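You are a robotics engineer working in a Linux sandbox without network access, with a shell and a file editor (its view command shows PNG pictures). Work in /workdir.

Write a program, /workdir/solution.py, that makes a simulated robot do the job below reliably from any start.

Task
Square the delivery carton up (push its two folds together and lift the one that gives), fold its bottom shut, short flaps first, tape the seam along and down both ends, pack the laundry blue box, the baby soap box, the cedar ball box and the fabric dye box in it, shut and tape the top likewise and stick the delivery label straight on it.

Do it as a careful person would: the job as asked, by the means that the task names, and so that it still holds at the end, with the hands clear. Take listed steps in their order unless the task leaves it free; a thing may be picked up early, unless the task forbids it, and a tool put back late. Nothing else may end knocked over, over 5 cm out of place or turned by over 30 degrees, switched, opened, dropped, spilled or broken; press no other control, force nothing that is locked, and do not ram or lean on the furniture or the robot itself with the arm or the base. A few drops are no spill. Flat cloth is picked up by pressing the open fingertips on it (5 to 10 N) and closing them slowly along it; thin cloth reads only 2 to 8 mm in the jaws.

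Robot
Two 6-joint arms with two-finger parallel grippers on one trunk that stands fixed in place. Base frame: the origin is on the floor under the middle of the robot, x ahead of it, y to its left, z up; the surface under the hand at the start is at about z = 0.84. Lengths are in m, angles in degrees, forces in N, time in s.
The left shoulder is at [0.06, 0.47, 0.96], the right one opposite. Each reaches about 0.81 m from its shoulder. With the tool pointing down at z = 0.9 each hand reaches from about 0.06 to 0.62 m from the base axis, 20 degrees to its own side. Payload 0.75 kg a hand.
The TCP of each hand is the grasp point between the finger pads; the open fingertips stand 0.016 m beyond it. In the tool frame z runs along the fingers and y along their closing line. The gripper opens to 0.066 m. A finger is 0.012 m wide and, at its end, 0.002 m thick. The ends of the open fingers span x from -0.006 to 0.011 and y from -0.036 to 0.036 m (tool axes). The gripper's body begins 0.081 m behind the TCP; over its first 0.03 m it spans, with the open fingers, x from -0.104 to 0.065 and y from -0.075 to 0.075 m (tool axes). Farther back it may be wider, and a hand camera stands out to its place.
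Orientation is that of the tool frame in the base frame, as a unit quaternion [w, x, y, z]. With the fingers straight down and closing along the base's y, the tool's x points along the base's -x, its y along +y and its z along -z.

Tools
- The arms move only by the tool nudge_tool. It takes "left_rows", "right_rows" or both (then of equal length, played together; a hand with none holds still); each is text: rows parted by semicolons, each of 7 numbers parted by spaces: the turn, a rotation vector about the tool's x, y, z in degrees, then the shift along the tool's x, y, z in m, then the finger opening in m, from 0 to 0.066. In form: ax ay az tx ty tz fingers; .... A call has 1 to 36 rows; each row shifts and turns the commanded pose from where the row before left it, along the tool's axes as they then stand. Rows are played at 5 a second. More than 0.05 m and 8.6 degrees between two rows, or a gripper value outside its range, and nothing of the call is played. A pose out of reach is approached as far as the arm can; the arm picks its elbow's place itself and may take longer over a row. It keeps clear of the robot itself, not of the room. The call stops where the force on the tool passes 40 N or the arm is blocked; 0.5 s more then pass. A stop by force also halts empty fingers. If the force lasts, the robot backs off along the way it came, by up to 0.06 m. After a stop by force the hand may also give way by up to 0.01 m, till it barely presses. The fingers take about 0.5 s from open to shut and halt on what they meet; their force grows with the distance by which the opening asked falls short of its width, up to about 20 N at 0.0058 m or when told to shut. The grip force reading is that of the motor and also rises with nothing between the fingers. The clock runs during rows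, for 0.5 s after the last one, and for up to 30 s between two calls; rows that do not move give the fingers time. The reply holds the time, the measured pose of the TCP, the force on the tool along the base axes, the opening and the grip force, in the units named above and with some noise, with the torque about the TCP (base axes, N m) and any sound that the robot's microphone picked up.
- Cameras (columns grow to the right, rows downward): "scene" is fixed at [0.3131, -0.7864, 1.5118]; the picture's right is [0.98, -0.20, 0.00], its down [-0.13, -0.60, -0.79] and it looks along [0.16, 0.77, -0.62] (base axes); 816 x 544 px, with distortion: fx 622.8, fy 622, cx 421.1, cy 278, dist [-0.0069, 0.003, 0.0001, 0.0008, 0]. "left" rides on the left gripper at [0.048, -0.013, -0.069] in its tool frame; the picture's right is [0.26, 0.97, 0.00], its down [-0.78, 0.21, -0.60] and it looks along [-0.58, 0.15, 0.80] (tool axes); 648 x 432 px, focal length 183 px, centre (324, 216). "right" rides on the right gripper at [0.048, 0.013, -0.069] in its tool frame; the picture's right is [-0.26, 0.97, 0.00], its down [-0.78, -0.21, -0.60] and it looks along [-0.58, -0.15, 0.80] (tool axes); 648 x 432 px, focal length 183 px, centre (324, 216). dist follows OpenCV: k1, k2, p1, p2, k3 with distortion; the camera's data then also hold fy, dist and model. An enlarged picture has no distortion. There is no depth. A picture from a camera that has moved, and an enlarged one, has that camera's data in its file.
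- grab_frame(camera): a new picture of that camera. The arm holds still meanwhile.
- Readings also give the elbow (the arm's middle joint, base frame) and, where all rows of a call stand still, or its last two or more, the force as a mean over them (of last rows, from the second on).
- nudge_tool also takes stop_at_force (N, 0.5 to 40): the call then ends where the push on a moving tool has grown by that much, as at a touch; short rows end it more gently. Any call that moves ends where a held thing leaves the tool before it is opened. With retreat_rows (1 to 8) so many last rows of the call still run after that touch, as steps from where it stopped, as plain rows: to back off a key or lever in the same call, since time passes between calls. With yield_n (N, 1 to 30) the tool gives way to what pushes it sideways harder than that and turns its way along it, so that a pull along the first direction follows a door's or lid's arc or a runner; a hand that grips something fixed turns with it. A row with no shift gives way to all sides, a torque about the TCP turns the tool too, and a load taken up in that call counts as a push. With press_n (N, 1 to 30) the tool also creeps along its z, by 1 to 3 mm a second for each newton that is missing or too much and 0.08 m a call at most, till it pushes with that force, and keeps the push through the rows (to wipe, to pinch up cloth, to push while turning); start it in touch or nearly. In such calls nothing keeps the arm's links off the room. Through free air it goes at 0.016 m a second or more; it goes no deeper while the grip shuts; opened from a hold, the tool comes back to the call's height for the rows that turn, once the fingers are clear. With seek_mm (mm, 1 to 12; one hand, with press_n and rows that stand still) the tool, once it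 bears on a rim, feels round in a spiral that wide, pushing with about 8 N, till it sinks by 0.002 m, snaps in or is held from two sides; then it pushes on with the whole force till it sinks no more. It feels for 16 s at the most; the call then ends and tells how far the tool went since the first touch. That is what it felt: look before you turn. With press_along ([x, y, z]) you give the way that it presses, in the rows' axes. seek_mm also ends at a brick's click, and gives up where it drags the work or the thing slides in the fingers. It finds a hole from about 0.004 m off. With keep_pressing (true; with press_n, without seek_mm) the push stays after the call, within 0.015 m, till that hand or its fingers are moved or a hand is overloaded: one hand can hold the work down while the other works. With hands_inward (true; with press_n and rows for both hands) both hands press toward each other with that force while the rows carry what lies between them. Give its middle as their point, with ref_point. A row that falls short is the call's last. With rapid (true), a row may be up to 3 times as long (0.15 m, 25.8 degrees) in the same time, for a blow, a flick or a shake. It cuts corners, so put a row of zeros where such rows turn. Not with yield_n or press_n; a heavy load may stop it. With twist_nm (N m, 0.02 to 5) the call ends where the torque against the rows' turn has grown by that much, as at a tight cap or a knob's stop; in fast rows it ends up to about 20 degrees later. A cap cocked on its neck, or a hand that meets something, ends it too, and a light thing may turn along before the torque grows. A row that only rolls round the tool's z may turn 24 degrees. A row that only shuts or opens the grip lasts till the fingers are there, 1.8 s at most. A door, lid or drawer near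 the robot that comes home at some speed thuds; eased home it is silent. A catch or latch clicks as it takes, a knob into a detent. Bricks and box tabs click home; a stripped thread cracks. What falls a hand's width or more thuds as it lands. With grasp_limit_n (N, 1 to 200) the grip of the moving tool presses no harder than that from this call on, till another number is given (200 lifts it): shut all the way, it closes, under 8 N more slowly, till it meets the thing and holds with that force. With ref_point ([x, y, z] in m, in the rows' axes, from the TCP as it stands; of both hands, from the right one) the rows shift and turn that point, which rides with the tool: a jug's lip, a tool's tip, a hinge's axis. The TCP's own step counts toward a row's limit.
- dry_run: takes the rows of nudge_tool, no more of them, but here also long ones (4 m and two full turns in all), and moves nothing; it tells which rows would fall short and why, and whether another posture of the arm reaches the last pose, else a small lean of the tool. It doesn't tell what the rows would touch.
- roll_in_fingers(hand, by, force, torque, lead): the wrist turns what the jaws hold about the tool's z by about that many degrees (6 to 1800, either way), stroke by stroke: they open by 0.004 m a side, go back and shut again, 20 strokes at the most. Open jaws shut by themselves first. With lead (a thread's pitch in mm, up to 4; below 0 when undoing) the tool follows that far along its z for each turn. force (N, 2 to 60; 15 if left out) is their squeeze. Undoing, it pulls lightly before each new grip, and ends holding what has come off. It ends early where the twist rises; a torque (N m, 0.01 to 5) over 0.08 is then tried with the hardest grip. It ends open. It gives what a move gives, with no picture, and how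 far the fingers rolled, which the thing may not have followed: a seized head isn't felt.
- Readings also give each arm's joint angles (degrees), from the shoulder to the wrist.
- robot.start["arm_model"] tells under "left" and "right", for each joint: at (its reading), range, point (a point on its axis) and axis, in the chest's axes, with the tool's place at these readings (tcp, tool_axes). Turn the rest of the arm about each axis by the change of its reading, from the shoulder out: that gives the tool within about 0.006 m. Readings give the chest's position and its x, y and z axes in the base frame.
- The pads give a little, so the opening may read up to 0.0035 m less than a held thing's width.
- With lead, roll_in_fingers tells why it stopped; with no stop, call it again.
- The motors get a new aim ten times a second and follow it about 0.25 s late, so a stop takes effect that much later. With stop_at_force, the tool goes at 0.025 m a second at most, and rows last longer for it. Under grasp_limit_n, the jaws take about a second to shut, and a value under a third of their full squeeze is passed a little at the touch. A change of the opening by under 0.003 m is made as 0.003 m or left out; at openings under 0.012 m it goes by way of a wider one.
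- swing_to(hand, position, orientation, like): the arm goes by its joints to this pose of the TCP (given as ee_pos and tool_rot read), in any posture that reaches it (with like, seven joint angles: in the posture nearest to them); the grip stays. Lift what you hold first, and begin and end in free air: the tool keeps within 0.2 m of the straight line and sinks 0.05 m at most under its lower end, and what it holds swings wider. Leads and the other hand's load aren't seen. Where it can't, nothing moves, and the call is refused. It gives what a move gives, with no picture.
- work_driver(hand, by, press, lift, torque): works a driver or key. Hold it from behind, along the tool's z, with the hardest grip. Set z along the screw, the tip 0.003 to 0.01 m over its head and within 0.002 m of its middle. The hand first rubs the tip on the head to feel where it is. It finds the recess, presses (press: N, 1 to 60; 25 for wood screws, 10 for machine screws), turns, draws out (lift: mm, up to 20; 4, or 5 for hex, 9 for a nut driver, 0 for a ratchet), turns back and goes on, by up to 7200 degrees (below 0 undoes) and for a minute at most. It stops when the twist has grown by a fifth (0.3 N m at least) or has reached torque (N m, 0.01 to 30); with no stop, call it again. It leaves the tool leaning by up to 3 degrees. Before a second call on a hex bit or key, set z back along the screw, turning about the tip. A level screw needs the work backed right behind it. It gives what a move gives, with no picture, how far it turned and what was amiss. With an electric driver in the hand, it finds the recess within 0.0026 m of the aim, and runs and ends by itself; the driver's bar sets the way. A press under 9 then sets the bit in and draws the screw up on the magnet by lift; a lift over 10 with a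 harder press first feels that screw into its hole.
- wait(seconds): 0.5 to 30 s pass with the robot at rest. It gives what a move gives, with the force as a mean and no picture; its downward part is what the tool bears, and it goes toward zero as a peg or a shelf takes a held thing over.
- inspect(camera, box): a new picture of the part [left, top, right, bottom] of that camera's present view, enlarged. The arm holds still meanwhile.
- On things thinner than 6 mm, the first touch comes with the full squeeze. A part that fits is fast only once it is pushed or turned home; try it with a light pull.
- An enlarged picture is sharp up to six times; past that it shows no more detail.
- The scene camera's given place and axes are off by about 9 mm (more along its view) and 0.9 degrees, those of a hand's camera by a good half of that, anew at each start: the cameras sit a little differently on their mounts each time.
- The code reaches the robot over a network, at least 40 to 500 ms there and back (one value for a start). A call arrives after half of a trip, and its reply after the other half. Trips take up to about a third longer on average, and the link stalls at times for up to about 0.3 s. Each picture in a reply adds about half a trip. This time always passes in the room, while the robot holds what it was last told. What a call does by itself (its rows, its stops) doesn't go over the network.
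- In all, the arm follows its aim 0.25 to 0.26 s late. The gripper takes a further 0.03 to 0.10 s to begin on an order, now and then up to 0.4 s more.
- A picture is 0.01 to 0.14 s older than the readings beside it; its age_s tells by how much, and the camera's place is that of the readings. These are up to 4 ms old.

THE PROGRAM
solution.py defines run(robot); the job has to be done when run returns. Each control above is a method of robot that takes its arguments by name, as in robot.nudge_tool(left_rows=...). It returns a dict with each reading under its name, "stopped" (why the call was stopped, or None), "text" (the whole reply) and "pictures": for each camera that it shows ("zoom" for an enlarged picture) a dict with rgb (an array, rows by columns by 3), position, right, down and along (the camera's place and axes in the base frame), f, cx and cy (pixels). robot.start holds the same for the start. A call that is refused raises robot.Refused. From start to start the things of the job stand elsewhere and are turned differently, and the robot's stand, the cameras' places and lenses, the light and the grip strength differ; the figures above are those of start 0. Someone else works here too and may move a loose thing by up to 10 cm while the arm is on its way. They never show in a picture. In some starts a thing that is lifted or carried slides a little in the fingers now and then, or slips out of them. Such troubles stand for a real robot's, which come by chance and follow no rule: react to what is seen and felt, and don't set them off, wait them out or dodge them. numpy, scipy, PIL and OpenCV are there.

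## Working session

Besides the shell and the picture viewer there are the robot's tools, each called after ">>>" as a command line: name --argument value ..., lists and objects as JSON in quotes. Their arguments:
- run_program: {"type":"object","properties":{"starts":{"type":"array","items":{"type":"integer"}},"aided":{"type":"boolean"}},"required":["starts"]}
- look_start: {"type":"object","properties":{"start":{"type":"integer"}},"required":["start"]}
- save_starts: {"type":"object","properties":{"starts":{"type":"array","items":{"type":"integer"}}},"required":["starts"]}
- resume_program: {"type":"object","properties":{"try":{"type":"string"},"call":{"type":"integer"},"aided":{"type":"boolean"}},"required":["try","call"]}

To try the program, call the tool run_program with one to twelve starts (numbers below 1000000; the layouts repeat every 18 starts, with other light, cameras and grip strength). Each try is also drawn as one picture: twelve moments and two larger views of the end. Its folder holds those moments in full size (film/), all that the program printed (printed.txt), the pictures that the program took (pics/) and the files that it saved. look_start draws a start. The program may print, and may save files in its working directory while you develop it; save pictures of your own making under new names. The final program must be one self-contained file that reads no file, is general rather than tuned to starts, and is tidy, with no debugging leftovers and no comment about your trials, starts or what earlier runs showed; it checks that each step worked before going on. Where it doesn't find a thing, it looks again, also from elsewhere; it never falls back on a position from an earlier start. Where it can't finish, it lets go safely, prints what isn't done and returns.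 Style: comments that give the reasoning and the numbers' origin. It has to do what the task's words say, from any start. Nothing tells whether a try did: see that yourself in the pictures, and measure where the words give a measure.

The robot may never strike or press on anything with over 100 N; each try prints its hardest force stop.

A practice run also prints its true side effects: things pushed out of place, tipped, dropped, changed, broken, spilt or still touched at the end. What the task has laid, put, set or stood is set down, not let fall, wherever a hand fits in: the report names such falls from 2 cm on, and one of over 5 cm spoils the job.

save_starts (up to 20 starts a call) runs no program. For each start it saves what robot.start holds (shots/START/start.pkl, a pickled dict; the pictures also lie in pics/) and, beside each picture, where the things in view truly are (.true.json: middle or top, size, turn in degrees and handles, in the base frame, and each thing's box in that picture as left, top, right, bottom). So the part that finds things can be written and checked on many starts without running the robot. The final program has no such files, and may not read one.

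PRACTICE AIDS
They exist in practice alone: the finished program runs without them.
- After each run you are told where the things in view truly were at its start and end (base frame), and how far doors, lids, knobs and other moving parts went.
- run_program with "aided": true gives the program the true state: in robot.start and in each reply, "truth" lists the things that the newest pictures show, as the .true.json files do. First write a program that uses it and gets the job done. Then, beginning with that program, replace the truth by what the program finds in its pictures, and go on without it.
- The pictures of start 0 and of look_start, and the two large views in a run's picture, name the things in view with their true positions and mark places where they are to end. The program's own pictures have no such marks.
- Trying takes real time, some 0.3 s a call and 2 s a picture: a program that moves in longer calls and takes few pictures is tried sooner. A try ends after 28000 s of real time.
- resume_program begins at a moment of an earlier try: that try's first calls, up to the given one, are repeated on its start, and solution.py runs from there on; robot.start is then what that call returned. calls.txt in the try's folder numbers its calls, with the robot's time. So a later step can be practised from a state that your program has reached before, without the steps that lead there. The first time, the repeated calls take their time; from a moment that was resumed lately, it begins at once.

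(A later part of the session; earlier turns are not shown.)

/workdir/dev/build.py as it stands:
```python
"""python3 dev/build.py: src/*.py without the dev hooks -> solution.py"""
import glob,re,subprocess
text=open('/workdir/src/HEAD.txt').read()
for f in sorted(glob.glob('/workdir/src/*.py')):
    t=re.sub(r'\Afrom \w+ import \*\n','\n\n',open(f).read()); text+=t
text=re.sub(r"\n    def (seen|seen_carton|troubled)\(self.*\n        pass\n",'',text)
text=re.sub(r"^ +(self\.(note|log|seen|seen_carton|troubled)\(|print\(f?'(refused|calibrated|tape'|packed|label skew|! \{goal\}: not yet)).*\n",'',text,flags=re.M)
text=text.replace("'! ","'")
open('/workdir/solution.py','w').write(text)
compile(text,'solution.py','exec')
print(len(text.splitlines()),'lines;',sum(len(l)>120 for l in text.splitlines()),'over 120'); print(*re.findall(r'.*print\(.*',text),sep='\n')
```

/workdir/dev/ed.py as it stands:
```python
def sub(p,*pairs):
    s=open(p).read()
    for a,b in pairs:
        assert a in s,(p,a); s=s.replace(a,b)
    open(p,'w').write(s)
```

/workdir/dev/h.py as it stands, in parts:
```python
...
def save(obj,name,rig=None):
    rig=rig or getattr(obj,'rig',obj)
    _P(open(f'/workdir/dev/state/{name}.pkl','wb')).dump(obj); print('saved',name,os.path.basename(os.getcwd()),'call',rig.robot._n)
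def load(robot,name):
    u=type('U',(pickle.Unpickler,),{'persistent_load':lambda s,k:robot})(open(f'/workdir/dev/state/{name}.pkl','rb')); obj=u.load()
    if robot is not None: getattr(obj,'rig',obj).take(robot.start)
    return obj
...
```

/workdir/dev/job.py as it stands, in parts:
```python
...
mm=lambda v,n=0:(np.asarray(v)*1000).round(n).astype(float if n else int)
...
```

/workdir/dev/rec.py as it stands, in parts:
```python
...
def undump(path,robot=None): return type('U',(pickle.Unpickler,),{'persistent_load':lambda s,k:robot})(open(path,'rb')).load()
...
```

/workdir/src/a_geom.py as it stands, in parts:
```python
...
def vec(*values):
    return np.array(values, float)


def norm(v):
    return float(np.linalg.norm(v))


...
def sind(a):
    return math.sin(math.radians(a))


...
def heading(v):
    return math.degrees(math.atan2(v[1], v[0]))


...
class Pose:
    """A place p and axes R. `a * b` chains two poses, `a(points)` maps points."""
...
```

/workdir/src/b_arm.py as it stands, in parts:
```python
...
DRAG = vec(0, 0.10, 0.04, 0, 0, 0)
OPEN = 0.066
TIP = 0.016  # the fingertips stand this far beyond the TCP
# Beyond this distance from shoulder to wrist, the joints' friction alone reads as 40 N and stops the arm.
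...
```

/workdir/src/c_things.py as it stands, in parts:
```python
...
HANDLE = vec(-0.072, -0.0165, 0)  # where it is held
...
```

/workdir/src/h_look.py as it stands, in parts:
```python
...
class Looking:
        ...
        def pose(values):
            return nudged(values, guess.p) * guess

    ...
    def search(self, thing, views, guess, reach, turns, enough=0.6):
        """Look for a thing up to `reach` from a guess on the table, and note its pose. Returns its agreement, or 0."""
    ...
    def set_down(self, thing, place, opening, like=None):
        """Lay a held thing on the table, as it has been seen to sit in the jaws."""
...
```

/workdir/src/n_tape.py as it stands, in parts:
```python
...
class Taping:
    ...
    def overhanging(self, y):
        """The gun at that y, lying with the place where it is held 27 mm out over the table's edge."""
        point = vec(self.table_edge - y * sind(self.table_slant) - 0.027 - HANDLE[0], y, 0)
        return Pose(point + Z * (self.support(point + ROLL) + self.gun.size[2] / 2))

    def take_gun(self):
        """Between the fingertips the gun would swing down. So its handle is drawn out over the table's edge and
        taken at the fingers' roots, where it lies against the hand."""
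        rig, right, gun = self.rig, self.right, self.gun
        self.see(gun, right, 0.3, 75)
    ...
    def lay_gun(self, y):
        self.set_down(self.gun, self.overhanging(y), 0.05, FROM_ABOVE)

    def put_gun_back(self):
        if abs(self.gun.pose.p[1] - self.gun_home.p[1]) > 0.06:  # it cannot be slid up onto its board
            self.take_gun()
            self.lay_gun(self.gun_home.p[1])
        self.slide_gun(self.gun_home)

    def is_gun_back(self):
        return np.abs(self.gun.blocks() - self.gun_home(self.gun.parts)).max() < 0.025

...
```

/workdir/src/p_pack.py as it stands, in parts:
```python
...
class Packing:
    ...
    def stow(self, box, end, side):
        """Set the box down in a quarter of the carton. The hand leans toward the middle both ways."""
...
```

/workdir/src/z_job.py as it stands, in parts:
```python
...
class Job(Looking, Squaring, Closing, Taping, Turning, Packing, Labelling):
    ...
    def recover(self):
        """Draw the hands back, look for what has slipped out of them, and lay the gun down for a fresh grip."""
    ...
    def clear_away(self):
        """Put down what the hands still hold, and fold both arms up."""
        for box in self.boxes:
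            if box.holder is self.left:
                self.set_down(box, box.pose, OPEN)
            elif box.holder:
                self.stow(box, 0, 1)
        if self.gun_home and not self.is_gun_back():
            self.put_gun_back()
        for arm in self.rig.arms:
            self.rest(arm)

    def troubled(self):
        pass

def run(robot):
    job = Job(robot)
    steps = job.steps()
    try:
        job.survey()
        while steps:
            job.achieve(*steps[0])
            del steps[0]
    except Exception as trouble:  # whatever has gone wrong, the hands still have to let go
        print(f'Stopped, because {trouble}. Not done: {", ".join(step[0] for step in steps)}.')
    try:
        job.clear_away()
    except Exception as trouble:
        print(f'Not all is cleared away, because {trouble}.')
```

```bash
cd /workdir; cat > /tmp/el.py <<'E'
import glob,re,os,numpy as np
out=[]
for d in sorted(glob.glob('/workdir/runs/1[0-2]*')):
    if not os.path.exists(d+'/texts.txt'): continue
    best={}
    for l in open(d+'/texts.txt'):
        for a in ('right','left'):
            m=re.search(a+r'_joint angles: (\[.*?\])',l)
            if not m: continue
            g=eval(m[1]); f=re.search(a+r'_contact_force: (\[.*?\])',l); o=re.search(a+r'_opening: ([\d.]+)',l); p=re.search(a+r'_ee_pos: (\[.*?\])',l)
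            if g[3]>150.5 and p:
                z=eval(p[1])[2]
                k=(a,'low' if z<0.86 else 'high', 'gun' if 0.007<float(o[1])<0.017 else '')
                if g[3]>best.get(k,(0,))[0]: best[k]=(g[3],g[1],g[5],f[1],l.split()[0])
    s=' | '.join('%s %s %s: el %.1f sh %.0f wr %.0f F%s %s'%(*k,*v) for k,v in sorted(best.items()) if k[1]=='low')
    if s: print(d[14:],s)
E
python3 /tmp/el.py | tail -50
```

```text
103_start0 right low : el 150.9 sh -8 wr 38 F[2.7, 0.7, 8.5] #177 | right low gun: el 150.9 sh -8 wr 38 F[-0.2, -0.7, 10.9] #178
103_start3 right low : el 151.3 sh -8 wr 38 F[-0.1, 2.2, 10.1] #177 | right low gun: el 151.1 sh -8 wr 38 F[-7.6, -1.7, 4.7] #179
103_start5 right low : el 152.0 sh -9 wr 37 F[9.6, 2.7, -2.9] #184 | right low gun: el 152.0 sh -9 wr 37 F[8.8, 1.4, -0.1] #185
109_start0 right low : el 150.8 sh -8 wr 39 F[1.0, -1.4, 7.2] #224 | right low gun: el 153.3 sh -12 wr 35 F[13.1, -1.5, 10.1] #249
109_start17 right low : el 153.2 sh -10 wr 34 F[0.3, -2.1, 6.9] #187 | right low gun: el 153.4 sh -11 wr 35 F[8.1, -1.3, 16.2] #633
109_start5 right low : el 151.6 sh -9 wr 38 F[1.6, 0.0, 6.4] #184 | right low gun: el 152.4 sh -10 wr 38 F[4.0, 1.0, 9.1] #607
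110_start0 right low : el 150.9 sh -8 wr 39 F[1.5, -2.6, 6.6] #189 | right low gun: el 151.0 sh -8 wr 38 F[2.4, -1.2, 6.7] #190
110_start1 right low : el 151.5 sh -9 wr 38 F[1.8, 0.3, 5.4] #185 | right low gun: el 152.9 sh -12 wr 37 F[9.0, -1.5, 8.5] #638
110_start3 right low : el 150.7 sh -8 wr 38 F[1.3, 0.8, 7.5] #185 | right low gun: el 150.8 sh -8 wr 38 F[-0.5, -0.9, 7.5] #186
111_start6 right low : el 151.0 sh -8 wr 37 F[1.7, 1.6, 5.9] #178 | right low gun: el 151.7 sh -10 wr 36 F[-4.1, -1.9, 13.9] #768
111_start7 right low : el 151.7 sh -9 wr 37 F[0.2, 0.0, 12.5] #180 | right low gun: el 151.9 sh -8 wr 36 F[1.7, 1.6, 11.0] #181
111_start8 right low : el 150.7 sh -8 wr 38 F[2.0, -0.1, 6.8] #198 | right low gun: el 151.4 sh -9 wr 38 F[18.6, -3.2, 13.6] #695
112_start11 right low : el 151.4 sh -8 wr 38 F[2.0, 1.1, 10.1] #194 | right low gun: el 151.5 sh -8 wr 38 F[2.0, -1.5, 8.5] #195
112_start13 right low : el 153.7 sh -11 wr 34 F[2.2, -0.1, 9.3] #205 | right low gun: el 154.4 sh -13 wr 34 F[16.9, 1.4, 16.1] #666
112_start15 right low : el 163.4 sh -29 wr 22 F[6.1, 2.7, 8.8] #213 | right low gun: el 151.3 sh -8 wr 41 F[4.2, -1.1, 12.4] #1012
112_start16 right low : el 153.5 sh -11 wr 35 F[1.0, -0.9, 6.3] #831 | right low gun: el 153.4 sh -10 wr 35 F[-0.2, -0.2, 10.0] #183
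115_start12 right low : el 151.4 sh -9 wr 38 F[1.3, -1.3, 7.0] #210 | right low gun: el 152.0 sh -10 wr 39 F[6.0, -0.7, 6.9] #676
115_start18 right low : el 150.7 sh -8 wr 39 F[9.8, -1.7, -3.6] #186 | right low gun: el 151.6 sh -10 wr 39 F[16.6, 0.3, 12.9] #741
115_start19 right low : el 151.8 sh -9 wr 38 F[2.0, 1.3, 6.4] #186 | right low gun: el 152.2 sh -11 wr 39 F[10.7, 1.5, 9.4] #294
115_start21 right low : el 151.1 sh -8 wr 38 F[0.9, 0.8, 7.0] #301 | right low gun: el 151.2 sh -8 wr 38 F[0.7, 1.7, 6.6] #302
115_start23 right low : el 151.9 sh -9 wr 38 F[9.2, 1.4, -7.2] #253 | right low gun: el 152.6 sh -10 wr 37 F[6.5, 1.2, 12.3] #781
115_start9 right low gun: el 151.3 sh -9 wr 40 F[3.6, -3.7, 19.4] #499
116_start19 right low : el 151.5 sh -9 wr 38 F[2.9, 0.0, 5.9] #180 | right low gun: el 151.9 sh -11 wr 39 F[11.7, -0.1, 9.7] #648
116_start21 right low : el 151.0 sh -8 wr 38 F[7.6, 5.1, -4.2] #812 | right low gun: el 151.1 sh -8 wr 38 F[7.3, 2.6, -0.4] #813
116_start25 right low : el 152.1 sh -8 wr 36 F[0.8, 2.4, 9.1] #353 | right low gun: el 152.1 sh -8 wr 36 F[0.4, -1.0, 13.8] #354
116_start35 right low : el 152.8 sh -10 wr 35 F[1.1, 1.1, 7.0] #185 | right low gun: el 153.5 sh -12 wr 34 F[8.0, -0.6, 16.9] #703
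116_start9 right low gun: el 150.6 sh -9 wr 41 F[14.4, -3.4, 17.4] #827
118_start36 right low : el 150.7 sh -8 wr 39 F[1.2, -0.7, 7.2] #190 | right low gun: el 151.3 sh -10 wr 39 F[9.5, 0.2, 12.7] #663
118_start39 right low : el 150.9 sh -8 wr 38 F[0.2, 0.6, 7.4] #307 | right low gun: el 152.3 sh -9 wr 36 F[-2.1, -1.7, 8.4] #291
118_start47 right low : el 150.8 sh -8 wr 39 F[1.4, -1.7, 6.2] #185 | right low gun: el 151.5 sh -9 wr 39 F[9.1, -1.1, 10.1] #665
118_start53 right low : el 153.0 sh -10 wr 35 F[8.5, -0.5, -5.4] #225 | right low gun: el 153.6 sh -12 wr 36 F[11.8, 2.1, 9.7] #748
124_start1002 right low : el 151.4 sh -8 wr 38 F[7.6, 0.3, -3.2] #204 | right low gun: el 151.5 sh -9 wr 38 F[8.5, -0.9, -0.3] #205
124_start131 right low : el 152.0 sh -9 wr 38 F[1.9, 1.5, 5.7] #197 | right low gun: el 152.2 sh -9 wr 38 F[3.3, 0.8, 3.9] #198
124_start132 right low : el 151.2 sh -9 wr 38 F[2.9, 0.5, 7.2] #185 | right low gun: el 151.4 sh -8 wr 37 F[3.9, 0.8, 8.4] #186
124_start142 right low : el 153.2 sh -10 wr 35 F[0.8, -1.1, 6.2] #184 | right low gun: el 154.1 sh -12 wr 35 F[11.4, 0.3, 9.7] #675
125_start103 right low : el 153.4 sh -10 wr 34 F[1.3, -1.8, 6.8] #185 | right low gun: el 154.1 sh -12 wr 35 F[9.5, -0.8, 16.8] #871
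125_start113 right low : el 151.9 sh -9 wr 38 F[3.7, 2.1, 7.7] #197 | right low gun: el 152.4 sh -10 wr 38 F[2.7, 0.5, 9.8] #681
```

```bash
cd /workdir; grep -n "HANDLE\|GUN_BLOCKS\|GUN_SHAPE\|^ROLL" src/c_things.py; sed -n '/^HANDLE\|^ROLLER/,+16p' src/c_things.py | head -50; ls runs/129_start2029/film runs/130_start2029 runs/129_start2029/pics | tail -40; cat runs/130_start2029/printed.txt
```

```text
91:ROLLER, ROLLER_RADIUS = vec(0.141, -0.0495, 0), 0.0125
92:ROLL, ROLL_RADIUS = vec(0.035, 0.0085, 0), 0.054
93:HANDLE = vec(-0.072, -0.0165, 0)  # where it is held
94:GUN_BLOCKS = np.array([span((-0.153, -0.02), (-0.028, -0.005), (-0.015, 0.015)),
98:GUN_SHAPE = np.array([span((-0.153, -0.029), (-0.0275, -0.0055), (-0.015, 0.015))]
ROLLER, ROLLER_RADIUS = vec(0.141, -0.0495, 0), 0.0125
ROLL, ROLL_RADIUS = vec(0.035, 0.0085, 0), 0.054
HANDLE = vec(-0.072, -0.0165, 0)  # where it is held
GUN_BLOCKS = np.array([span((-0.153, -0.02), (-0.028, -0.005), (-0.015, 0.015)),
                       span((-0.019, 0.089), (-0.046, 0.063), (-0.03, 0.03)),
                       span((0.089, 0.154), (-0.062, -0.01), (-0.03, 0.03))])
# What shows red or orange of it: the handle, and the roll as a prism of 20 sides.
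GUN_SHAPE = np.array([span((-0.153, -0.029), (-0.0275, -0.0055), (-0.015, 0.015))]
                     + [block(ROLL, (1.99 * ROLL_RADIUS, 0.315 * ROLL_RADIUS, 0.048), rot_z(angle))
                        for angle in range(0, 180, 18)])
BOARD = 0.011  # the boards' thickness
LABEL = vec(0.114, 0.076, 0.0004)
FEEDER = vec(0.118, 0.12, 0.075)
GOODS = (('laundry blue box', 'blue', (0.07, 0.042, 0.036)), ('baby soap box', 'pink', (0.08, 0.046, 0.034)),
         ('cedar ball box', 'green', (0.074, 0.044, 0.038)), ('fabric dye box', 'purple', (0.066, 0.04, 0.032)))


943_left.json
943_left.png
944_scene.json
944_scene.png
952_left.json
952_left.png
955_right.json
955_right.png
956_scene.json
956_scene.png
958_right.json
958_right.png
960_right.json
960_right.png
962_right.json
962_right.png
964_right.json
964_right.png
975_left.json
975_left.png
976_left.json
976_left.png
977_scene.json
977_scene.png
989_left.json
989_left.png
990_left.json
990_left.png
991_scene.json
991_scene.png
999_left.json
999_left.png

runs/130_start2029:
calls.txt
film
film.png
pics
printed.txt
solution.py
[0.248, -0.4934, 0.8515] [22.0, 4.7, 31.3] [0.04, 4.54, -0.36] [-4.7, -17.1, 0.0, 152.4, -3.2, 42.0, -6.8] 0.0112 None
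[0.2488, -0.4932, 0.8511] [8.2, -1.2, 2.8] [0.02, 1.85, -0.1] [-4.7, -16.8, 0.0, 152.3, -3.3, 41.8, -6.6] 0.0112 stopped in row 1 (right hand): the force on the tool passed its limit at 46 N (the readings are from after the stop); the commanded pose is now the measured one
```

```bash
cd /workdir; ls runs/130_start2029/pics runs/130_start2029/film; python3 - <<'E'
from PIL import Image
import glob
fs=sorted(glob.glob('/workdir/runs/130_start2029/pics/*.png'))
print(fs)
ims=[Image.open(f).convert('RGB') for f in fs[:4]]
W=max(i.width for i in ims);H=max(i.height for i in ims)
m=Image.new('RGB',(2*W,2*H))
for k,i in enumerate(ims): m.paste(i,(k%2*W,k//2*H))
m.save('/tmp/m.png')
E
```

```text
runs/130_start2029/film:
00_0s.png
01_37s.png
02_68s.png
03_109s.png
04_160s.png
05_258s.png
06_318s.png
07_443s.png
08_614s.png
09_798s.png
10_885s.png
11_982s.png

runs/130_start2029/pics:
778_scene.json
778_scene.png
780_left.json
780_left.png
781_right.json
781_right.png
782_zoom.json
782_zoom.png
['/workdir/runs/130_start2029/pics/778_scene.png', '/workdir/runs/130_start2029/pics/780_left.png', '/workdir/runs/130_start2029/pics/781_right.png', '/workdir/runs/130_start2029/pics/782_zoom.png']
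```

View /tmp/m.png

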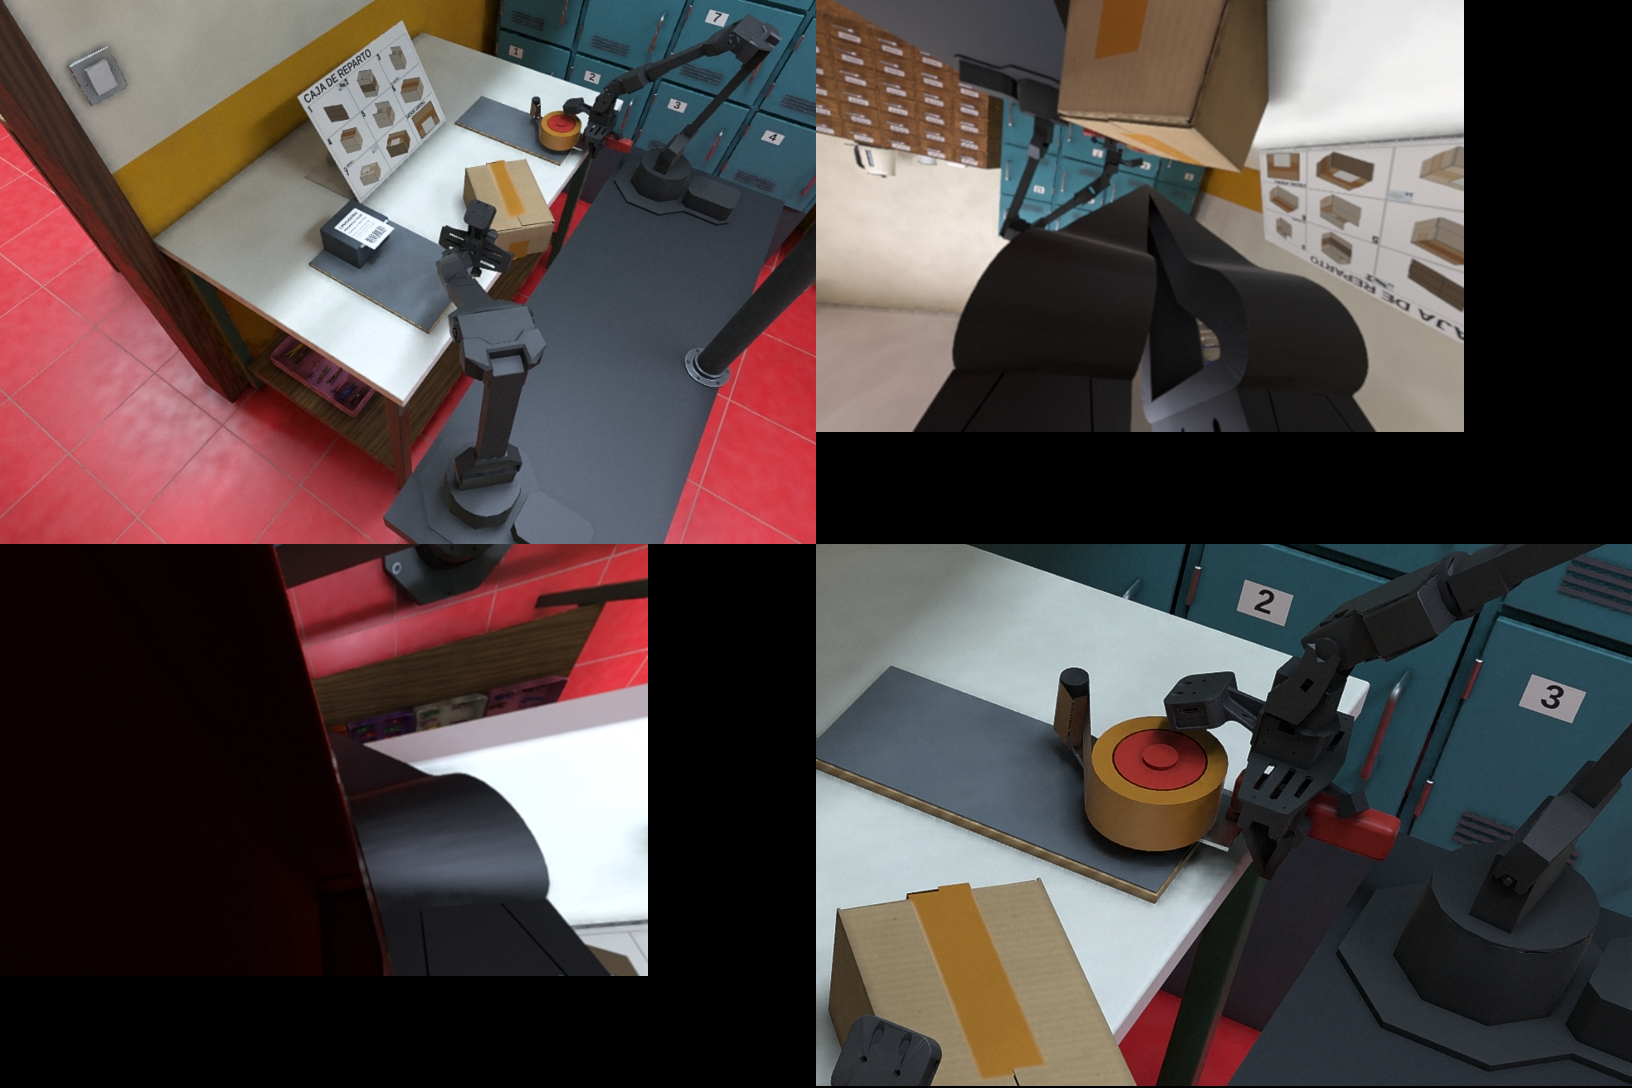

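```bash
cd /workdir; cat > /tmp/gb.py <<'E'
import json,glob,os,numpy as np
for s in list(range(18))+[29,47,101,119]:
    fs=glob.glob(f'/workdir/shots/{s}/**/*.true.json',recursive=True)
    T={}
    for f in fs:
        d=json.load(open(f)); d=d if isinstance(d,list) else d.get('things',d)
        for t in d: T[t['name']]=t
    if not T: continue
    if s==0: print(list(T)); print(T['red tape gun'])
    g=T.get('red tape gun'); b=[t for k,t in T.items() if 'gun' in k and 'board' in k]
    tb=[t for k,t in T.items() if 'table' in k or 'bench' in k]
    print(s,'gun',g and (np.round(g['centre'],3).tolist(),g['yaw']),'board',[(np.round(t.get('centre',t.get('top')),3).tolist(),t['size'],t['yaw']) for t in b])
E
python3 /tmp/gb.py; grep -n "board_named" -A6 src/c_things.py | head -20
```

```text
['laundry blue box', 'delivery carton inside', 'baby soap box', 'cedar ball box', 'fabric dye box', 'delivery label', 'delivery carton left bottom flap', 'goods board', 'delivery carton front bottom flap', 'delivery carton left wall', 'delivery carton back bottom flap', 'label feeder', 'delivery carton right bottom flap', 'delivery carton back wall', 'delivery carton left top flap', 'delivery carton front top flap']
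121:def board_named(name, width):
122-    """A board that things lie on. Its pose is that of its top, which alone is grey."""
123-    return Thing(name, ['grey'], (0.34, width, BOARD), block(-BOARD / 2 * Z, (0.34, width, BOARD))[None],
124-                 block((0, 0, 0), (0.34, width, 0.0004))[None])Traceback (most recent call last):
  File "/tmp/gb.py", line 9, in <module>
    if s==0: print(list(T)); print(T['red tape gun'])
                                   ~^^^^^^^^^^^^^^^^
KeyError: 'red tape gun'
```

```bash
cd /workdir; cat > /tmp/te.py <<'E'
import sys; sys.path.insert(0,'/workdir/dev')
from job import *
class R: 
    start=None
for d in sorted(glob.glob('/workdir/runs/1[12]*')):
    f=d+'/before_home.pkl'
    if not os.path.exists(f): continue
    try: j=undump(f,None)
    except Exception as e: print(d,e); continue
    if not j.gun_home: continue
    o=j.overhanging(j.gun_home.p[1]); end=o((-0.153,HANDLE[1],0)); b=j.boards[0]
    print(d[14:],'edge %.3f sl %.1f'%(j.table_edge,j.table_slant),'home',mm(j.gun_home.p),'%.0f'%heading(j.gun_home.R[:,0]),'board',mm(b.pose.p),'end',mm(end-j.right.base.p),'r %.0f'%(1000*norm((end-j.right.base.p)[:2])),'lay',mm(j.gun.pose.p-o.p))
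E
python3 /tmp/te.py 2>&1 | tail -50
```

```text
110_start0 edge 0.274 sl 0.1 home [ 469 -472  880] 5 board [ 468 -475  850] end [107 -18 -80] r 108 lay [0 0 0]
110_start1 edge 0.280 sl -0.7 home [ 468 -472  880] -4 board [ 467 -474  850] end [106 -21 -80] r 108 lay [0 0 0]
110_start14 edge 0.316 sl 0.0 home [ 517 -516  880] 1 board [ 516 -518  850] end [148 -64 -80] r 161 lay [0 0 0]
110_start2 edge 0.322 sl -0.4 home [ 525 -420  880] -2 board [ 523 -422  850] end [150  33 -80] r 154 lay [0 0 0]
110_start3 edge 0.272 sl 0.3 home [ 484 -384  880] 2 board [ 482 -386  850] end [107  69 -81] r 127 lay [0 0 0]
110_start4 edge 0.371 sl -0.3 home [ 565 -543  880] 1 board [ 565 -546  850] end [200 -91 -79] r 220 lay [0 0 0]
111_start6 edge 0.281 sl -1.0 home [ 483 -387  880] 1 board [ 482 -389  850] end [106  67 -80] r 125 lay [0 0 0]
111_start7 edge 0.269 sl 0.1 home [ 459 -484  880] 1 board [ 458 -487  850] end [102 -30 -81] r 106 lay [0 0 0]
111_start8 edge 0.269 sl 0.5 home [ 485 -487  880] 1 board [ 484 -490  850] end [106 -35 -79] r 112 lay [0 0 0]
112_start10 edge 0.320 sl 0.3 home [ 522 -435  880] -4 board [ 519 -436  850] end [155  20 -80] r 156 lay [0 0 0]
112_start11 edge 0.271 sl 0.4 home [ 482 -435  880] -0 board [ 481 -436  850] end [107  18 -81] r 108 lay [0 0 0]
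112_start13 edge 0.269 sl -0.6 home [ 472 -472  880] 1 board [ 471 -476  850] end [ 95 -19 -79] r 97 lay [0 0 0]
112_start15 edge 0.274 sl 0.9 home [ 478 -420  880] -3 board [ 478 -422  850] end [113  33 -80] r 118 lay [0 0 0]
112_start16 edge 0.267 sl -0.4 home [ 458 -471  880] 1 board [ 457 -474  850] end [ 96 -18 -79] r 97 lay [0 0 0]
115_start12 edge 0.272 sl 0.2 home [ 475 -469  880] -3 board [ 472 -472  850] end [106 -17 -78] r 107 lay [0 0 0]
115_start18 edge 0.273 sl 0.2 home [ 470 -471  880] 5 board [ 469 -474  850] end [107 -17 -79] r 109 lay [0 0 0]
115_start20 edge 0.322 sl -0.6 home [ 524 -421  880] -2 board [ 523 -423  850] end [149  32 -79] r 153 lay [0 0 0]
115_start21 edge 0.273 sl 0.3 home [ 482 -382  880] 3 board [ 482 -383  850] end [108  68 -81] r 127 lay [0 0 0]
115_start23 edge 0.271 sl 0.4 home [ 481 -423  880] -2 board [ 481 -426  850] end [106  29 -79] r 109 lay [0 0 0]
115_start9 edge 0.276 sl 0.8 home [ 475 -474  880] 3 board [ 475 -475  850] end [116 -19 -78] r 117 lay [0 0 0]
116_start19 edge 0.280 sl -0.7 home [ 467 -473  880] -4 board [ 466 -475  851] end [106 -21 -79] r 108 lay [0 0 0]
116_start21 edge 0.273 sl 0.4 home [ 482 -383  880] 3 board [ 483 -385  850] end [108  68 -81] r 128 lay [0 0 0]
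116_start24 edge 0.283 sl -0.8 home [ 484 -386  880] 1 board [ 482 -388  851] end [107  67 -79] r 126 lay [0 0 0]
116_start25 edge 0.270 sl -0.1 home [ 459 -484  880] 1 board [ 458 -486  850] end [102 -30 -82] r 106 lay [0 0 0]
116_start32 edge 0.318 sl -0.3 home [ 516 -516  880] 1 board [ 516 -519  850] end [147 -64 -80] r 160 lay [0 0 0]
116_start35 edge 0.268 sl -0.4 home [ 473 -492  880] -2 board [ 471 -494  850] end [ 97 -38 -78] r 104 lay [0 0 0]
116_start9 edge 0.276 sl 0.8 home [ 476 -474  880] 3 board [ 475 -475  850] end [116 -19 -78] r 117 lay [0 0 0]
118_start36 edge 0.274 sl 0.2 home [ 468 -473  880] 5 board [ 468 -475  850] end [108 -19 -80] r 110 lay [0 0 0]
118_start38 edge 0.323 sl -0.3 home [ 524 -420  880] -1 board [ 525 -422  850] end [151  33 -79] r 155 lay [0 0 0]
118_start39 edge 0.272 sl 0.4 home [ 483 -383  880] 2 board [ 482 -384  851] end [108  70 -81] r 128 lay [0 0 0]
118_start40 edge 0.372 sl -0.5 home [ 565 -544  880] 1 board [ 565 -547  850] end [200 -91 -79] r 220 lay [0 0 0]
118_start46 edge 0.322 sl 0.4 home [ 522 -433  880] -3 board [ 521 -434  850] end [156  21 -79] r 158 lay [0 0 0]
118_start47 edge 0.272 sl 0.5 home [ 483 -434  880] -0 board [ 482 -435  850] end [109  20 -80] r 110 lay [0 0 0]
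118_start50 edge 0.318 sl -0.3 home [ 514 -518  880] 1 board [ 515 -521  850] end [147 -66 -80] r 161 lay [0 0 0]
118_start53 edge 0.267 sl -0.6 home [ 472 -490  880] -2 board [ 470 -493  850] end [ 94 -36 -78] r 101 lay [0 0 0]
124_start1002 edge 0.272 sl -0.1 home [ 475 -475  880] -4 board [ 473 -477  850] end [103 -21 -78] r 105 lay [0 0 0]
124_start112 edge 0.372 sl -0.4 home [ 566 -543  880] 1 board [ 566 -545  850] end [200 -91 -80] r 220 lay [0 0 0]
124_start131 edge 0.271 sl 0.1 home [ 481 -427  880] -2 board [ 480 -428  850] end [104  25 -79] r 107 lay [0 0 0]
124_start132 edge 0.281 sl -0.9 home [ 483 -387  880] 1 board [ 482 -387  850] end [106  67 -80] r 125 lay [0 0 0]
124_start142 edge 0.265 sl -0.3 home [ 457 -473  880] 1 board [ 456 -475  850] end [ 95 -19 -80] r 97 lay [0 0 0]
124_start158 edge 0.317 sl -0.2 home [ 515 -516  880] 1 board [ 516 -518  850] end [147 -64 -79] r 160 lay [0 0 0]
125_start103 edge 0.269 sl -0.7 home [ 470 -473  880] 1 board [ 470 -477  850] end [ 95 -19 -80] r 97 lay [0 0 0]
125_start110 edge 0.322 sl -0.4 home [ 524 -420  880] -1 board [ 523 -422  850] end [151  34 -80] r 154 lay [0 0 0]
125_start113 edge 0.270 sl 0.2 home [ 481 -425  880] -2 board [ 480 -427  850] end [104  27 -79] r 108 lay [0 0 0]
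125_start122 edge 0.317 sl -0.1 home [ 516 -517  880] 1 board [ 516 -519  850] end [147 -64 -80] r 161 lay [0 0 0]
```

```bash
cd /workdir; cat > /tmp/e1.py <<'E'
import sys; sys.path.insert(0,'/workdir/dev')
from ed import sub
sub('src/n_tape.py',
('''        """The gun at that y, lying with the place where it is held 27 mm out over the table's edge."""
        point = vec(self.table_edge - y * sind(self.table_slant) - 0.027 - HANDLE[0], y, 0)
        return Pose(''','''        """The gun at that y, lying with the place where it is held 27 mm out over the table's edge.

        Where its handle would then touch the right arm's foot, it lies up to 45 mm to one side."""
        point = vec(self.table_edge - y * sind(self.table_slant) - 0.027 - HANDLE[0], y, 0)
        ahead, aside, _ = point + HANDLE_END - self.right.shoulder
        lacking = math.sqrt(max((FOOT + 0.014) ** 2 - ahead ** 2, 0)) - abs(aside)
        point += Y * math.copysign(np.clip(lacking, 0, 0.045), aside)
        return Pose('''),
('''        if abs(self.gun.pose.p[1] - self.gun_home.p[1]) > 0.06:  # it cannot be slid up onto its board
            self.take_gun()
            self.lay_gun(self.gun_home.p[1])
''','''        if not self.gun.holder and abs(self.gun.pose.p[1] - self.gun_home.p[1]) > 0.06:
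            self.take_gun()  # it cannot be slid up onto its board
        if self.gun.holder:
            self.lay_gun(self.gun_home.p[1])
'''))
sub('src/c_things.py',("HANDLE = vec(-0.072, -0.0165, 0)  # where it is held\n","HANDLE, HANDLE_END = vec(-0.072, -0.0165, 0), vec(-0.153, -0.0165, 0)  # where it is held, and its rear end\n"))
sub('src/b_arm.py',("OPEN = 0.066\n","FOOT = 0.095  # the radius of the round foot under each shoulder\nOPEN = 0.066\n"))
sub('src/z_job.py',
('''        for box in self.boxes:
            if box.holder is self.left:
                self.set_down(box, box.pose, OPEN)
            elif box.holder:
                self.stow(box, 0, 1)
        if self.gun_home and not self.is_gun_back():
            self.put_gun_back()
''','''        try:
            for box in self.boxes:
                if box.holder is self.left:
                    self.set_down(box, box.pose, OPEN)
                elif box.holder:
                    self.stow(box, 0, 1)
            if self.gun_home and not self.is_gun_back():
                self.put_gun_back()
        except (Trouble, self.robot.Refused) as trouble:
            print(f'Not everything is back in its place, because {trouble}.')
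            self.recover()
'''),
("print(f'Not all is cleared away, because {trouble}.')","print(f'The arms are not folded up, because {trouble}.')"))
E
python3 /tmp/e1.py; sed -n 85,100p src/c_things.py; python3 dev/drv.py survey end verbose=True
```

```text
def place_of(carton):
    return carton.pose * lying(Pose(), carton.shear).pose.inv()


# The tape gun's axes: x from the handle to the nose, y toward the roll, from the middle of its outline.
ROLLER, ROLLER_RADIUS = vec(0.141, -0.0495, 0), 0.0125
ROLL, ROLL_RADIUS = vec(0.035, 0.0085, 0), 0.054
HANDLE, HANDLE_END = vec(-0.072, -0.0165, 0), vec(-0.153, -0.0165, 0)  # where it is held, and its rear end
GUN_BLOCKS = np.array([span((-0.153, -0.02), (-0.028, -0.005), (-0.015, 0.015)),
                       span((-0.019, 0.089), (-0.046, 0.063), (-0.03, 0.03)),
                       span((0.089, 0.154), (-0.062, -0.01), (-0.03, 0.03))])
# What shows red or orange of it: the handle, and the roll as a prism of 20 sides.
GUN_SHAPE = np.array([span((-0.153, -0.029), (-0.0275, -0.0055), (-0.015, 0.015))]
                     + [block(ROLL, (1.99 * ROLL_RADIUS, 0.315 * ROLL_RADIUS, 0.048), rot_z(angle))
                        for angle in range(0, 180, 18)])
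```

>>> run_program --starts '[2029,2032,2033]' --aided true

```text
start 2029: the program ran to its end; ended at 1101 s after 790 calls; force stops 0; side effects: none; picture: runs/132_start2029/film.png
truly, at the start (base frame, m): delivery carton middle [0.445, -0.115, 0.842], turned -90.0 degrees; laundry blue box middle [0.435, 0.2, 0.869], turned -90.0 degrees; delivery carton inside top [0.4, -0.115, 0.918], turned -90.0 degrees; baby soap box middle [0.435, 0.09, 0.868], turned -90.0 degrees; cedar ball box middle [0.35, 0.2, 0.87], turned -90.0 degrees; fabric dye box middle [0.35, 0.09, 0.867], turned -90.0 degrees; delivery label middle [0.56, 0.145, 0.926], turned -90.0 degrees; delivery carton front bottom flap middle [0.356, -0.115, 0.842], turned to 0.0 degrees (shut 90.0, open 0.0); delivery carton left bottom flap middle [0.36, -0.08, 0.848], turned to 0.0 degrees (shut 90.0, open 0.0); delivery carton back bottom flap middle [0.356, -0.265, 0.851], turned to 0.0 degrees (shut 90.0, open 0.0); delivery carton left wall middle [0.445, -0.08, 0.848], turned to 2.0 degrees (shut 90.0, open 0.0); delivery carton back wall middle [0.445, -0.265, 0.851], turned to 178.0 degrees (shut 90.0, open 0.0); delivery carton left top flap middle [0.53, -0.08, 0.848], turned to 0.0 degrees (shut 90.0, open 0.0); delivery carton front top flap middle [0.534, -0.115, 0.842], turned to 0.0 degrees (shut 90.0, open 0.0); delivery carton back top flap middle [0.534, -0.265, 0.851], turned to 0.0 degrees (shut 90.0, open 0.0); red tape gun middle [0.476, -0.472, 0.88], turned 0.0 degrees
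truly, at the end (base frame, m): delivery carton middle [0.283, -0.175, 0.892], turned 135.0 degrees; delivery label middle [0.313, -0.144, 0.945], turned -132.0 degrees; red tape gun middle [0.475, -0.473, 0.88], turned 1.0 degrees; tape gun board middle [0.477, -0.475, 0.845], turned -90.0 degrees; delivery carton front top flap middle [0.31, -0.148, 0.943], turned to 90.1 degrees (shut 90.0, open 0.0)
truly, parts that move: delivery carton front bottom flap turns from 90 (shut) to 0 (open) degrees: 0 at the start, -0.1 to 90.3 on the way, 90.1 at the end; delivery carton left bottom flap turns from 90 (shut) to 0 (open) degrees: 0 at the start, 0 to 156.7 on the way, 89.7 at the end; delivery carton back bottom flap turns from 90 (shut) to 0 (open) degrees: 0 at the start, 0 to 90.3 on the way, 90 at the end; delivery carton left wall turns from 90 (shut) to 0 (open) degrees: 2 at the start, 2 to 133.8 on the way, 87.5 at the end; delivery carton back wall turns from 90 (shut) to 0 (open) degrees: 178 at the start, 46.2 to 178 on the way, 92.5 at the end; delivery carton left top flap turns from 90 (shut) to 0 (open) degrees: 0 at the start, 0 to 113.6 on the way, 89.8 at the end; delivery carton front top flap turns from 90 (shut) to 0 (open) degrees: 0 at the start, -61.6 to 90.3 on the way, 90.1 at the end; delivery carton back top flap turns from 90 (shut) to 0 (open) degrees: 0 at the start, -66 to 90.4 on the way, 90 at the end

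start 2032: the program ran to its end; ended at 1157 s after 777 calls; force stops 0; side effects: none; picture: runs/132_start2032/film.png
truly, at the start (base frame, m): laundry blue box middle [0.432, 0.196, 0.869], turned -92.0 degrees; delivery carton inside top [0.4, -0.115, 0.918], turned -90.0 degrees; baby soap box middle [0.427, 0.086, 0.868], turned -92.0 degrees; cedar ball box middle [0.347, 0.199, 0.87], turned -92.0 degrees; fabric dye box middle [0.342, 0.089, 0.867], turned -92.0 degrees; delivery label middle [0.554, 0.136, 0.926], turned -92.0 degrees; delivery carton left bottom flap middle [0.36, -0.08, 0.848], turned to 0.0 degrees (shut 90.0, open 0.0); delivery carton front bottom flap middle [0.356, -0.115, 0.842], turned to 0.0 degrees (shut 90.0, open 0.0); goods board middle [0.474, 0.139, 0.845], turned -92.0 degrees; delivery carton left wall middle [0.445, -0.08, 0.848], turned to 2.0 degrees (shut 90.0, open 0.0); delivery carton back bottom flap middle [0.356, -0.265, 0.851], turned to 0.0 degrees (shut 90.0, open 0.0); delivery carton right bottom flap middle [0.36, -0.3, 0.844], turned to -0.0 degrees (shut 90.0, open 0.0); delivery carton back wall middle [0.445, -0.265, 0.851], turned to 178.0 degrees (shut 90.0, open 0.0); label feeder middle [0.58, 0.135, 0.888], turned -92.0 degrees; delivery carton left top flap middle [0.53, -0.08, 0.848], turned to 0.0 degrees (shut 90.0, open 0.0); delivery carton front top flap middle [0.534, -0.115, 0.842], turned to 0.0 degrees (shut 90.0, open 0.0)
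truly, at the end (base frame, m): delivery carton middle [0.281, -0.178, 0.892], turned 134.0 degrees; delivery label middle [0.311, -0.148, 0.945], turned -136.0 degrees; red tape gun middle [0.462, -0.47, 0.88], turned 0.0 degrees; tape gun board middle [0.463, -0.471, 0.845], turned -90.0 degrees; delivery carton left top flap middle [0.384, -0.177, 0.939], turned to 89.8 degrees (shut 90.0, open 0.0); delivery carton left wall middle [0.412, -0.204, 0.892], turned to 87.5 degrees (shut 90.0, open 0.0); delivery carton front top flap middle [0.309, -0.152, 0.943], turned to 90.1 degrees (shut 90.0, open 0.0)
truly, parts that move: delivery carton left bottom flap turns from 90 (shut) to 0 (open) degrees: 0 at the start, 0 to 147.8 on the way, 89.7 at the end; delivery carton front bottom flap turns from 90 (shut) to 0 (open) degrees: 0 at the start, -0.1 to 90.3 on the way, 90.1 at the end; delivery carton left wall turns from 90 (shut) to 0 (open) degrees: 2 at the start, 2 to 132.4 on the way, 87.5 at the end; delivery carton back bottom flap turns from 90 (shut) to 0 (open) degrees: 0 at the start, 0 to 90.3 on the way, 90 at the end; delivery carton right bottom flap turns from 90 (shut) to 0 (open) degrees: -0 at the start, -0 to 149.1 on the way, 89.7 at the end; delivery carton back wall turns from 90 (shut) to 0 (open) degrees: 178 at the start, 47.6 to 178 on the way, 92.5 at the end; delivery carton left top flap turns from 90 (shut) to 0 (open) degrees: 0 at the start, 0 to 108.7 on the way, 89.8 at the end; delivery carton front top flap turns from 90 (shut) to 0 (open) degrees: 0 at the start, -61.2 to 90.3 on the way, 90.1 at the end

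start 2033: the program ran to its end; ended at 1176 s after 742 calls; force stops 0; side effects: none; picture: runs/132_start2033/film.png
truly, at the start (base frame, m): delivery carton middle [0.445, -0.115, 0.842], turned -90.0 degrees; laundry blue box middle [0.435, 0.2, 0.869], turned -90.0 degrees; delivery carton inside top [0.4, -0.115, 0.918], turned -90.0 degrees; baby soap box middle [0.435, 0.09, 0.868], turned -90.0 degrees; cedar ball box middle [0.35, 0.2, 0.87], turned -90.0 degrees; fabric dye box middle [0.35, 0.09, 0.867], turned -90.0 degrees; delivery label middle [0.56, 0.145, 0.926], turned -90.0 degrees; delivery carton left bottom flap middle [0.36, -0.08, 0.848], turned to 0.0 degrees (shut 90.0, open 0.0); delivery carton front bottom flap middle [0.356, -0.115, 0.842], turned to 0.0 degrees (shut 90.0, open 0.0); delivery carton left wall middle [0.445, -0.08, 0.848], turned to 2.0 degrees (shut 90.0, open 0.0); delivery carton back bottom flap middle [0.356, -0.265, 0.851], turned to 0.0 degrees (shut 90.0, open 0.0); delivery carton back wall middle [0.445, -0.265, 0.851], turned to 178.0 degrees (shut 90.0, open 0.0); delivery carton left top flap middle [0.53, -0.08, 0.848], turned to 0.0 degrees (shut 90.0, open 0.0); delivery carton front top flap middle [0.534, -0.115, 0.842], turned to 0.0 degrees (shut 90.0, open 0.0); delivery carton back top flap middle [0.534, -0.265, 0.851], turned to 0.0 degrees (shut 90.0, open 0.0); goods board middle [0.48, 0.145, 0.845], turned -90.0 degrees
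truly, at the end (base frame, m): delivery carton middle [0.281, -0.169, 0.892], turned 134.0 degrees; delivery label middle [0.312, -0.142, 0.945], turned -136.0 degrees; red tape gun middle [0.473, -0.489, 0.88], turned -1.0 degrees; tape gun board middle [0.476, -0.492, 0.845], turned -92.0 degrees; delivery carton front top flap middle [0.308, -0.143, 0.943], turned to 90.1 degrees (shut 90.0, open 0.0)
truly, parts that move: delivery carton left bottom flap turns from 90 (shut) to 0 (open) degrees: 0 at the start, 0 to 154.6 on the way, 89.7 at the end; delivery carton front bottom flap turns from 90 (shut) to 0 (open) degrees: 0 at the start, -0.1 to 90.4 on the way, 90.1 at the end; delivery carton left wall turns from 90 (shut) to 0 (open) degrees: 2 at the start, 2 to 132.8 on the way, 88.1 at the end; delivery carton back bottom flap turns from 90 (shut) to 0 (open) degrees: 0 at the start, 0 to 90.4 on the way, 90 at the end; delivery carton back wall turns from 90 (shut) to 0 (open) degrees: 178 at the start, 47.2 to 178 on the way, 91.9 at the end; delivery carton left top flap turns from 90 (shut) to 0 (open) degrees: 0 at the start, 0 to 110.9 on the way, 89.8 at the end; delivery carton front top flap turns from 90 (shut) to 0 (open) degrees: 0 at the start, -60.6 to 90.3 on the way, 90.1 at the end; delivery carton back top flap turns from 90 (shut) to 0 (open) degrees: 0 at the start, -68.6 to 90.5 on the way, 90 at the end
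```

```bash
cd /workdir; grep -h "^!\|at call\|TROUBLE" runs/132*/log.txt; sed -i 's/1\[0-2\]\*/13*/' /tmp/el.py; python3 /tmp/el.py; for d in runs/132*; do grep -h "see gun  " $d/log.txt | tr -s ' ' | head -0; grep "see gun" $d/log.txt | grep -v held | tail -8; echo; done; python3 dev/build.py; python3 dev/lint.py; cp solution.py dev/state/cand_133.py; cat dev/chk.py
```

```text
132_start2029 right low : el 152.7 sh -10 wr 34 F[1.1, -1.2, 6.0] #211 | right low gun: el 153.8 sh -13 wr 35 F[9.0, -5.7, 8.9] #710
132_start2032 right low : el 152.5 sh -10 wr 35 F[1.2, -0.2, 7.6] #187 | right low gun: el 152.6 sh -11 wr 35 F[4.7, -3.4, 16.6] #707
132_start2033 right low : el 152.7 sh -10 wr 36 F[0.7, -1.3, 7.6] #188 | right low gun: el 153.5 sh -12 wr 34 F[9.5, -2.1, 9.0] #668
[204] see gun 0.84 err [6.9 -1.6 0. ] yaw 0.4
[206] see gun 0.67 err [6.8 -1.6 0.1] yaw 0.3
[608] see gun 0.79 err [7.6 -2.9 -0. ] yaw 0.2
[610] see gun 0.54 err [8.2 -3. -0. ] yaw 0.2
[725] see gun 0.59 err [7.9 -2.3 0. ] yaw 0.2
[727] see gun 0.80 err [6.7 -1.1 0. ] yaw 0.8
[729] see gun 0.59 err [8.7 -1.7 0. ] yaw 0.3
[741] see gun 0.96 err [7.1 0.5 0.1] yaw 0.9

[168] see gun 0.85 err [3.1 1.8 -0. ] yaw 1.2
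[170] see gun 0.61 err [4.7 2. -0.1] yaw 1.0
[181] see gun 0.79 err [2.8 2.1 -0.1] yaw 0.6
[183] see gun 0.62 err [3.4 2.7 -0.1] yaw 0.5
[606] see gun 0.79 err [2.9 0.8 -0.1] yaw 0.4
[608] see gun 0.60 err [5.1 1.9 -0.1] yaw 0.3
[722] see gun 0.65 err [2.5 2. 0. ] yaw 0.3
[730] see gun 0.88 err [3. 1. -0.1] yaw 1.1

[184] see gun 0.78 err [1.1 2.1 -0. ] yaw 0.2
[186] see gun 0.64 err [1.4 2.7 -0. ] yaw 0.3
[566] see gun 0.78 err [1.9 1.4 -0.1] yaw 0.2
[568] see gun 0.68 err [1.6 2.3 -0.1] yaw 0.2
[683] see gun 0.60 err [2.6 3.4 -0.1] yaw 0.9
[685] see gun 0.78 err [1.3 2.4 -0.1] yaw 1.0
[687] see gun 0.61 err [3. 3.5 -0.2] yaw 0.9
[696] see gun 0.88 err [2. 1.5 -0. ] yaw 0.4

2555 lines; 0 over 120
            print('Even after three strips, the tape does not show everywhere.')
            print(f'{goal}: {trouble}')
                print(f'get clear: {trouble}')
            print(f'Not everything is back in its place, because {trouble}.')
        print(f'Stopped, because {trouble}. Not done: {", ".join(step[0] for step in steps)}.')
        print(f'The arms are not folded up, because {trouble}.')
"""python3 dev/chk.py RUN...: per unaided try one row: bottom tape (left cam, right cam), packed, top tape (left, right), label -> /tmp/m.png"""
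import sys,glob,json,cv2,numpy as np,re,math
W,H=260,190
def crop(f,zoom=1.0,at=None):
    im=cv2.imread(f); j=json.load(open(f[:-3]+'json'))
    # centre on the card-coloured blob nearest to the middle of the free part
    hsv=cv2.cvtColor(cv2.GaussianBlur(im,(0,0),2),cv2.COLOR_BGR2HSV)
    cx,cy=at or (324+(-35 if 'left' in f else 35),120)
    w,h=int(W*zoom),int(H*zoom); x=int(np.clip(cx-w/2,0,im.shape[1]-w)); y=int(np.clip(cy-h/2,0,im.shape[0]-h))
    o=cv2.resize(im[y:y+h,x:x+w],(W,H),interpolation=cv2.INTER_CUBIC); o=(255*(o/255.)**.8).astype(np.uint8)
    cv2.putText(o,f.split('/')[-1][:-4],(3,H-5),0,.4,(0,255,0),1); return o
rows=[]
for d in sorted(sum([glob.glob(f'/workdir/runs/{a}*') for a in sys.argv[1:]],[])):
    calls=[l.split() for l in open(d+'/calls.txt')]; grabs=[int(c[0]) for c in calls if c[3]=='grab_frame']; waits=[int(c[0]) for c in calls if c[3]=='wait']
    pics=[f for f in sorted(glob.glob(d+'/pics/*.png'),key=lambda f:int(f.split('/')[-1].split('_')[0])) if not f.split('/')[-1].startswith('000')]
    cam=[f.split('_')[-1][:-4] for f in pics]; J=[json.load(open(f[:-3]+'json')) for f in pics]
    def hd(j): a=j['along']; return math.degrees(math.atan2(a[1],a[0])),math.degrees(math.asin(-a[2]))
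    T=[k for k in range(6,len(pics)) if cam[k-6:k+1]==['left','right','scene']*2+['right'] and grabs[k-1]-grabs[k-4]==3 and J[k]['position'][1]<-.25 and J[k]['position'][0]>.3]
    bot=[k for k in T if J[k]['position'][2]>0 and grabs[k]<waits[-3]]; top=[k for k in T if grabs[k]>waits[-1]]
    row=[]
    z=np.zeros((H,W,3),np.uint8)
    row+=[crop(pics[bot[-1]-3],.7),crop(pics[bot[-1]],.8)] if bot else [z,z]
    k=max(k for k in range(len(pics)) if grabs[k]<waits[-2] and cam[k]=='right' and cam[k+1]=='left' and cam[k-1]!='left') if len(waits)>3 else None
    ks=[k for k in range(len(pics)-1) if grabs[k]<waits[-2] and cam[k]=='right' and cam[k-1]=='left' and cam[k-2]=='right' and cam[k+1]!='scene']
    row+=[crop(pics[ks[-1]],1.5,(350,140))] if ks else [z]
    row+=[crop(pics[top[-1]-3],.7),crop(pics[top[-1]],.8)] if top else [z,z]
    row+=[crop(pics[-1],.7)]
    cv2.putText(row[0],d.split('start')[-1],(3,14),0,.5,(0,255,255),1); rows.append(np.hstack(row))
    print(d[14:],len(bot),len(top),open(d+'/printed.txt').read().strip().replace('\n',' | '))
cv2.imwrite('/tmp/m.png',np.vstack(rows))
```

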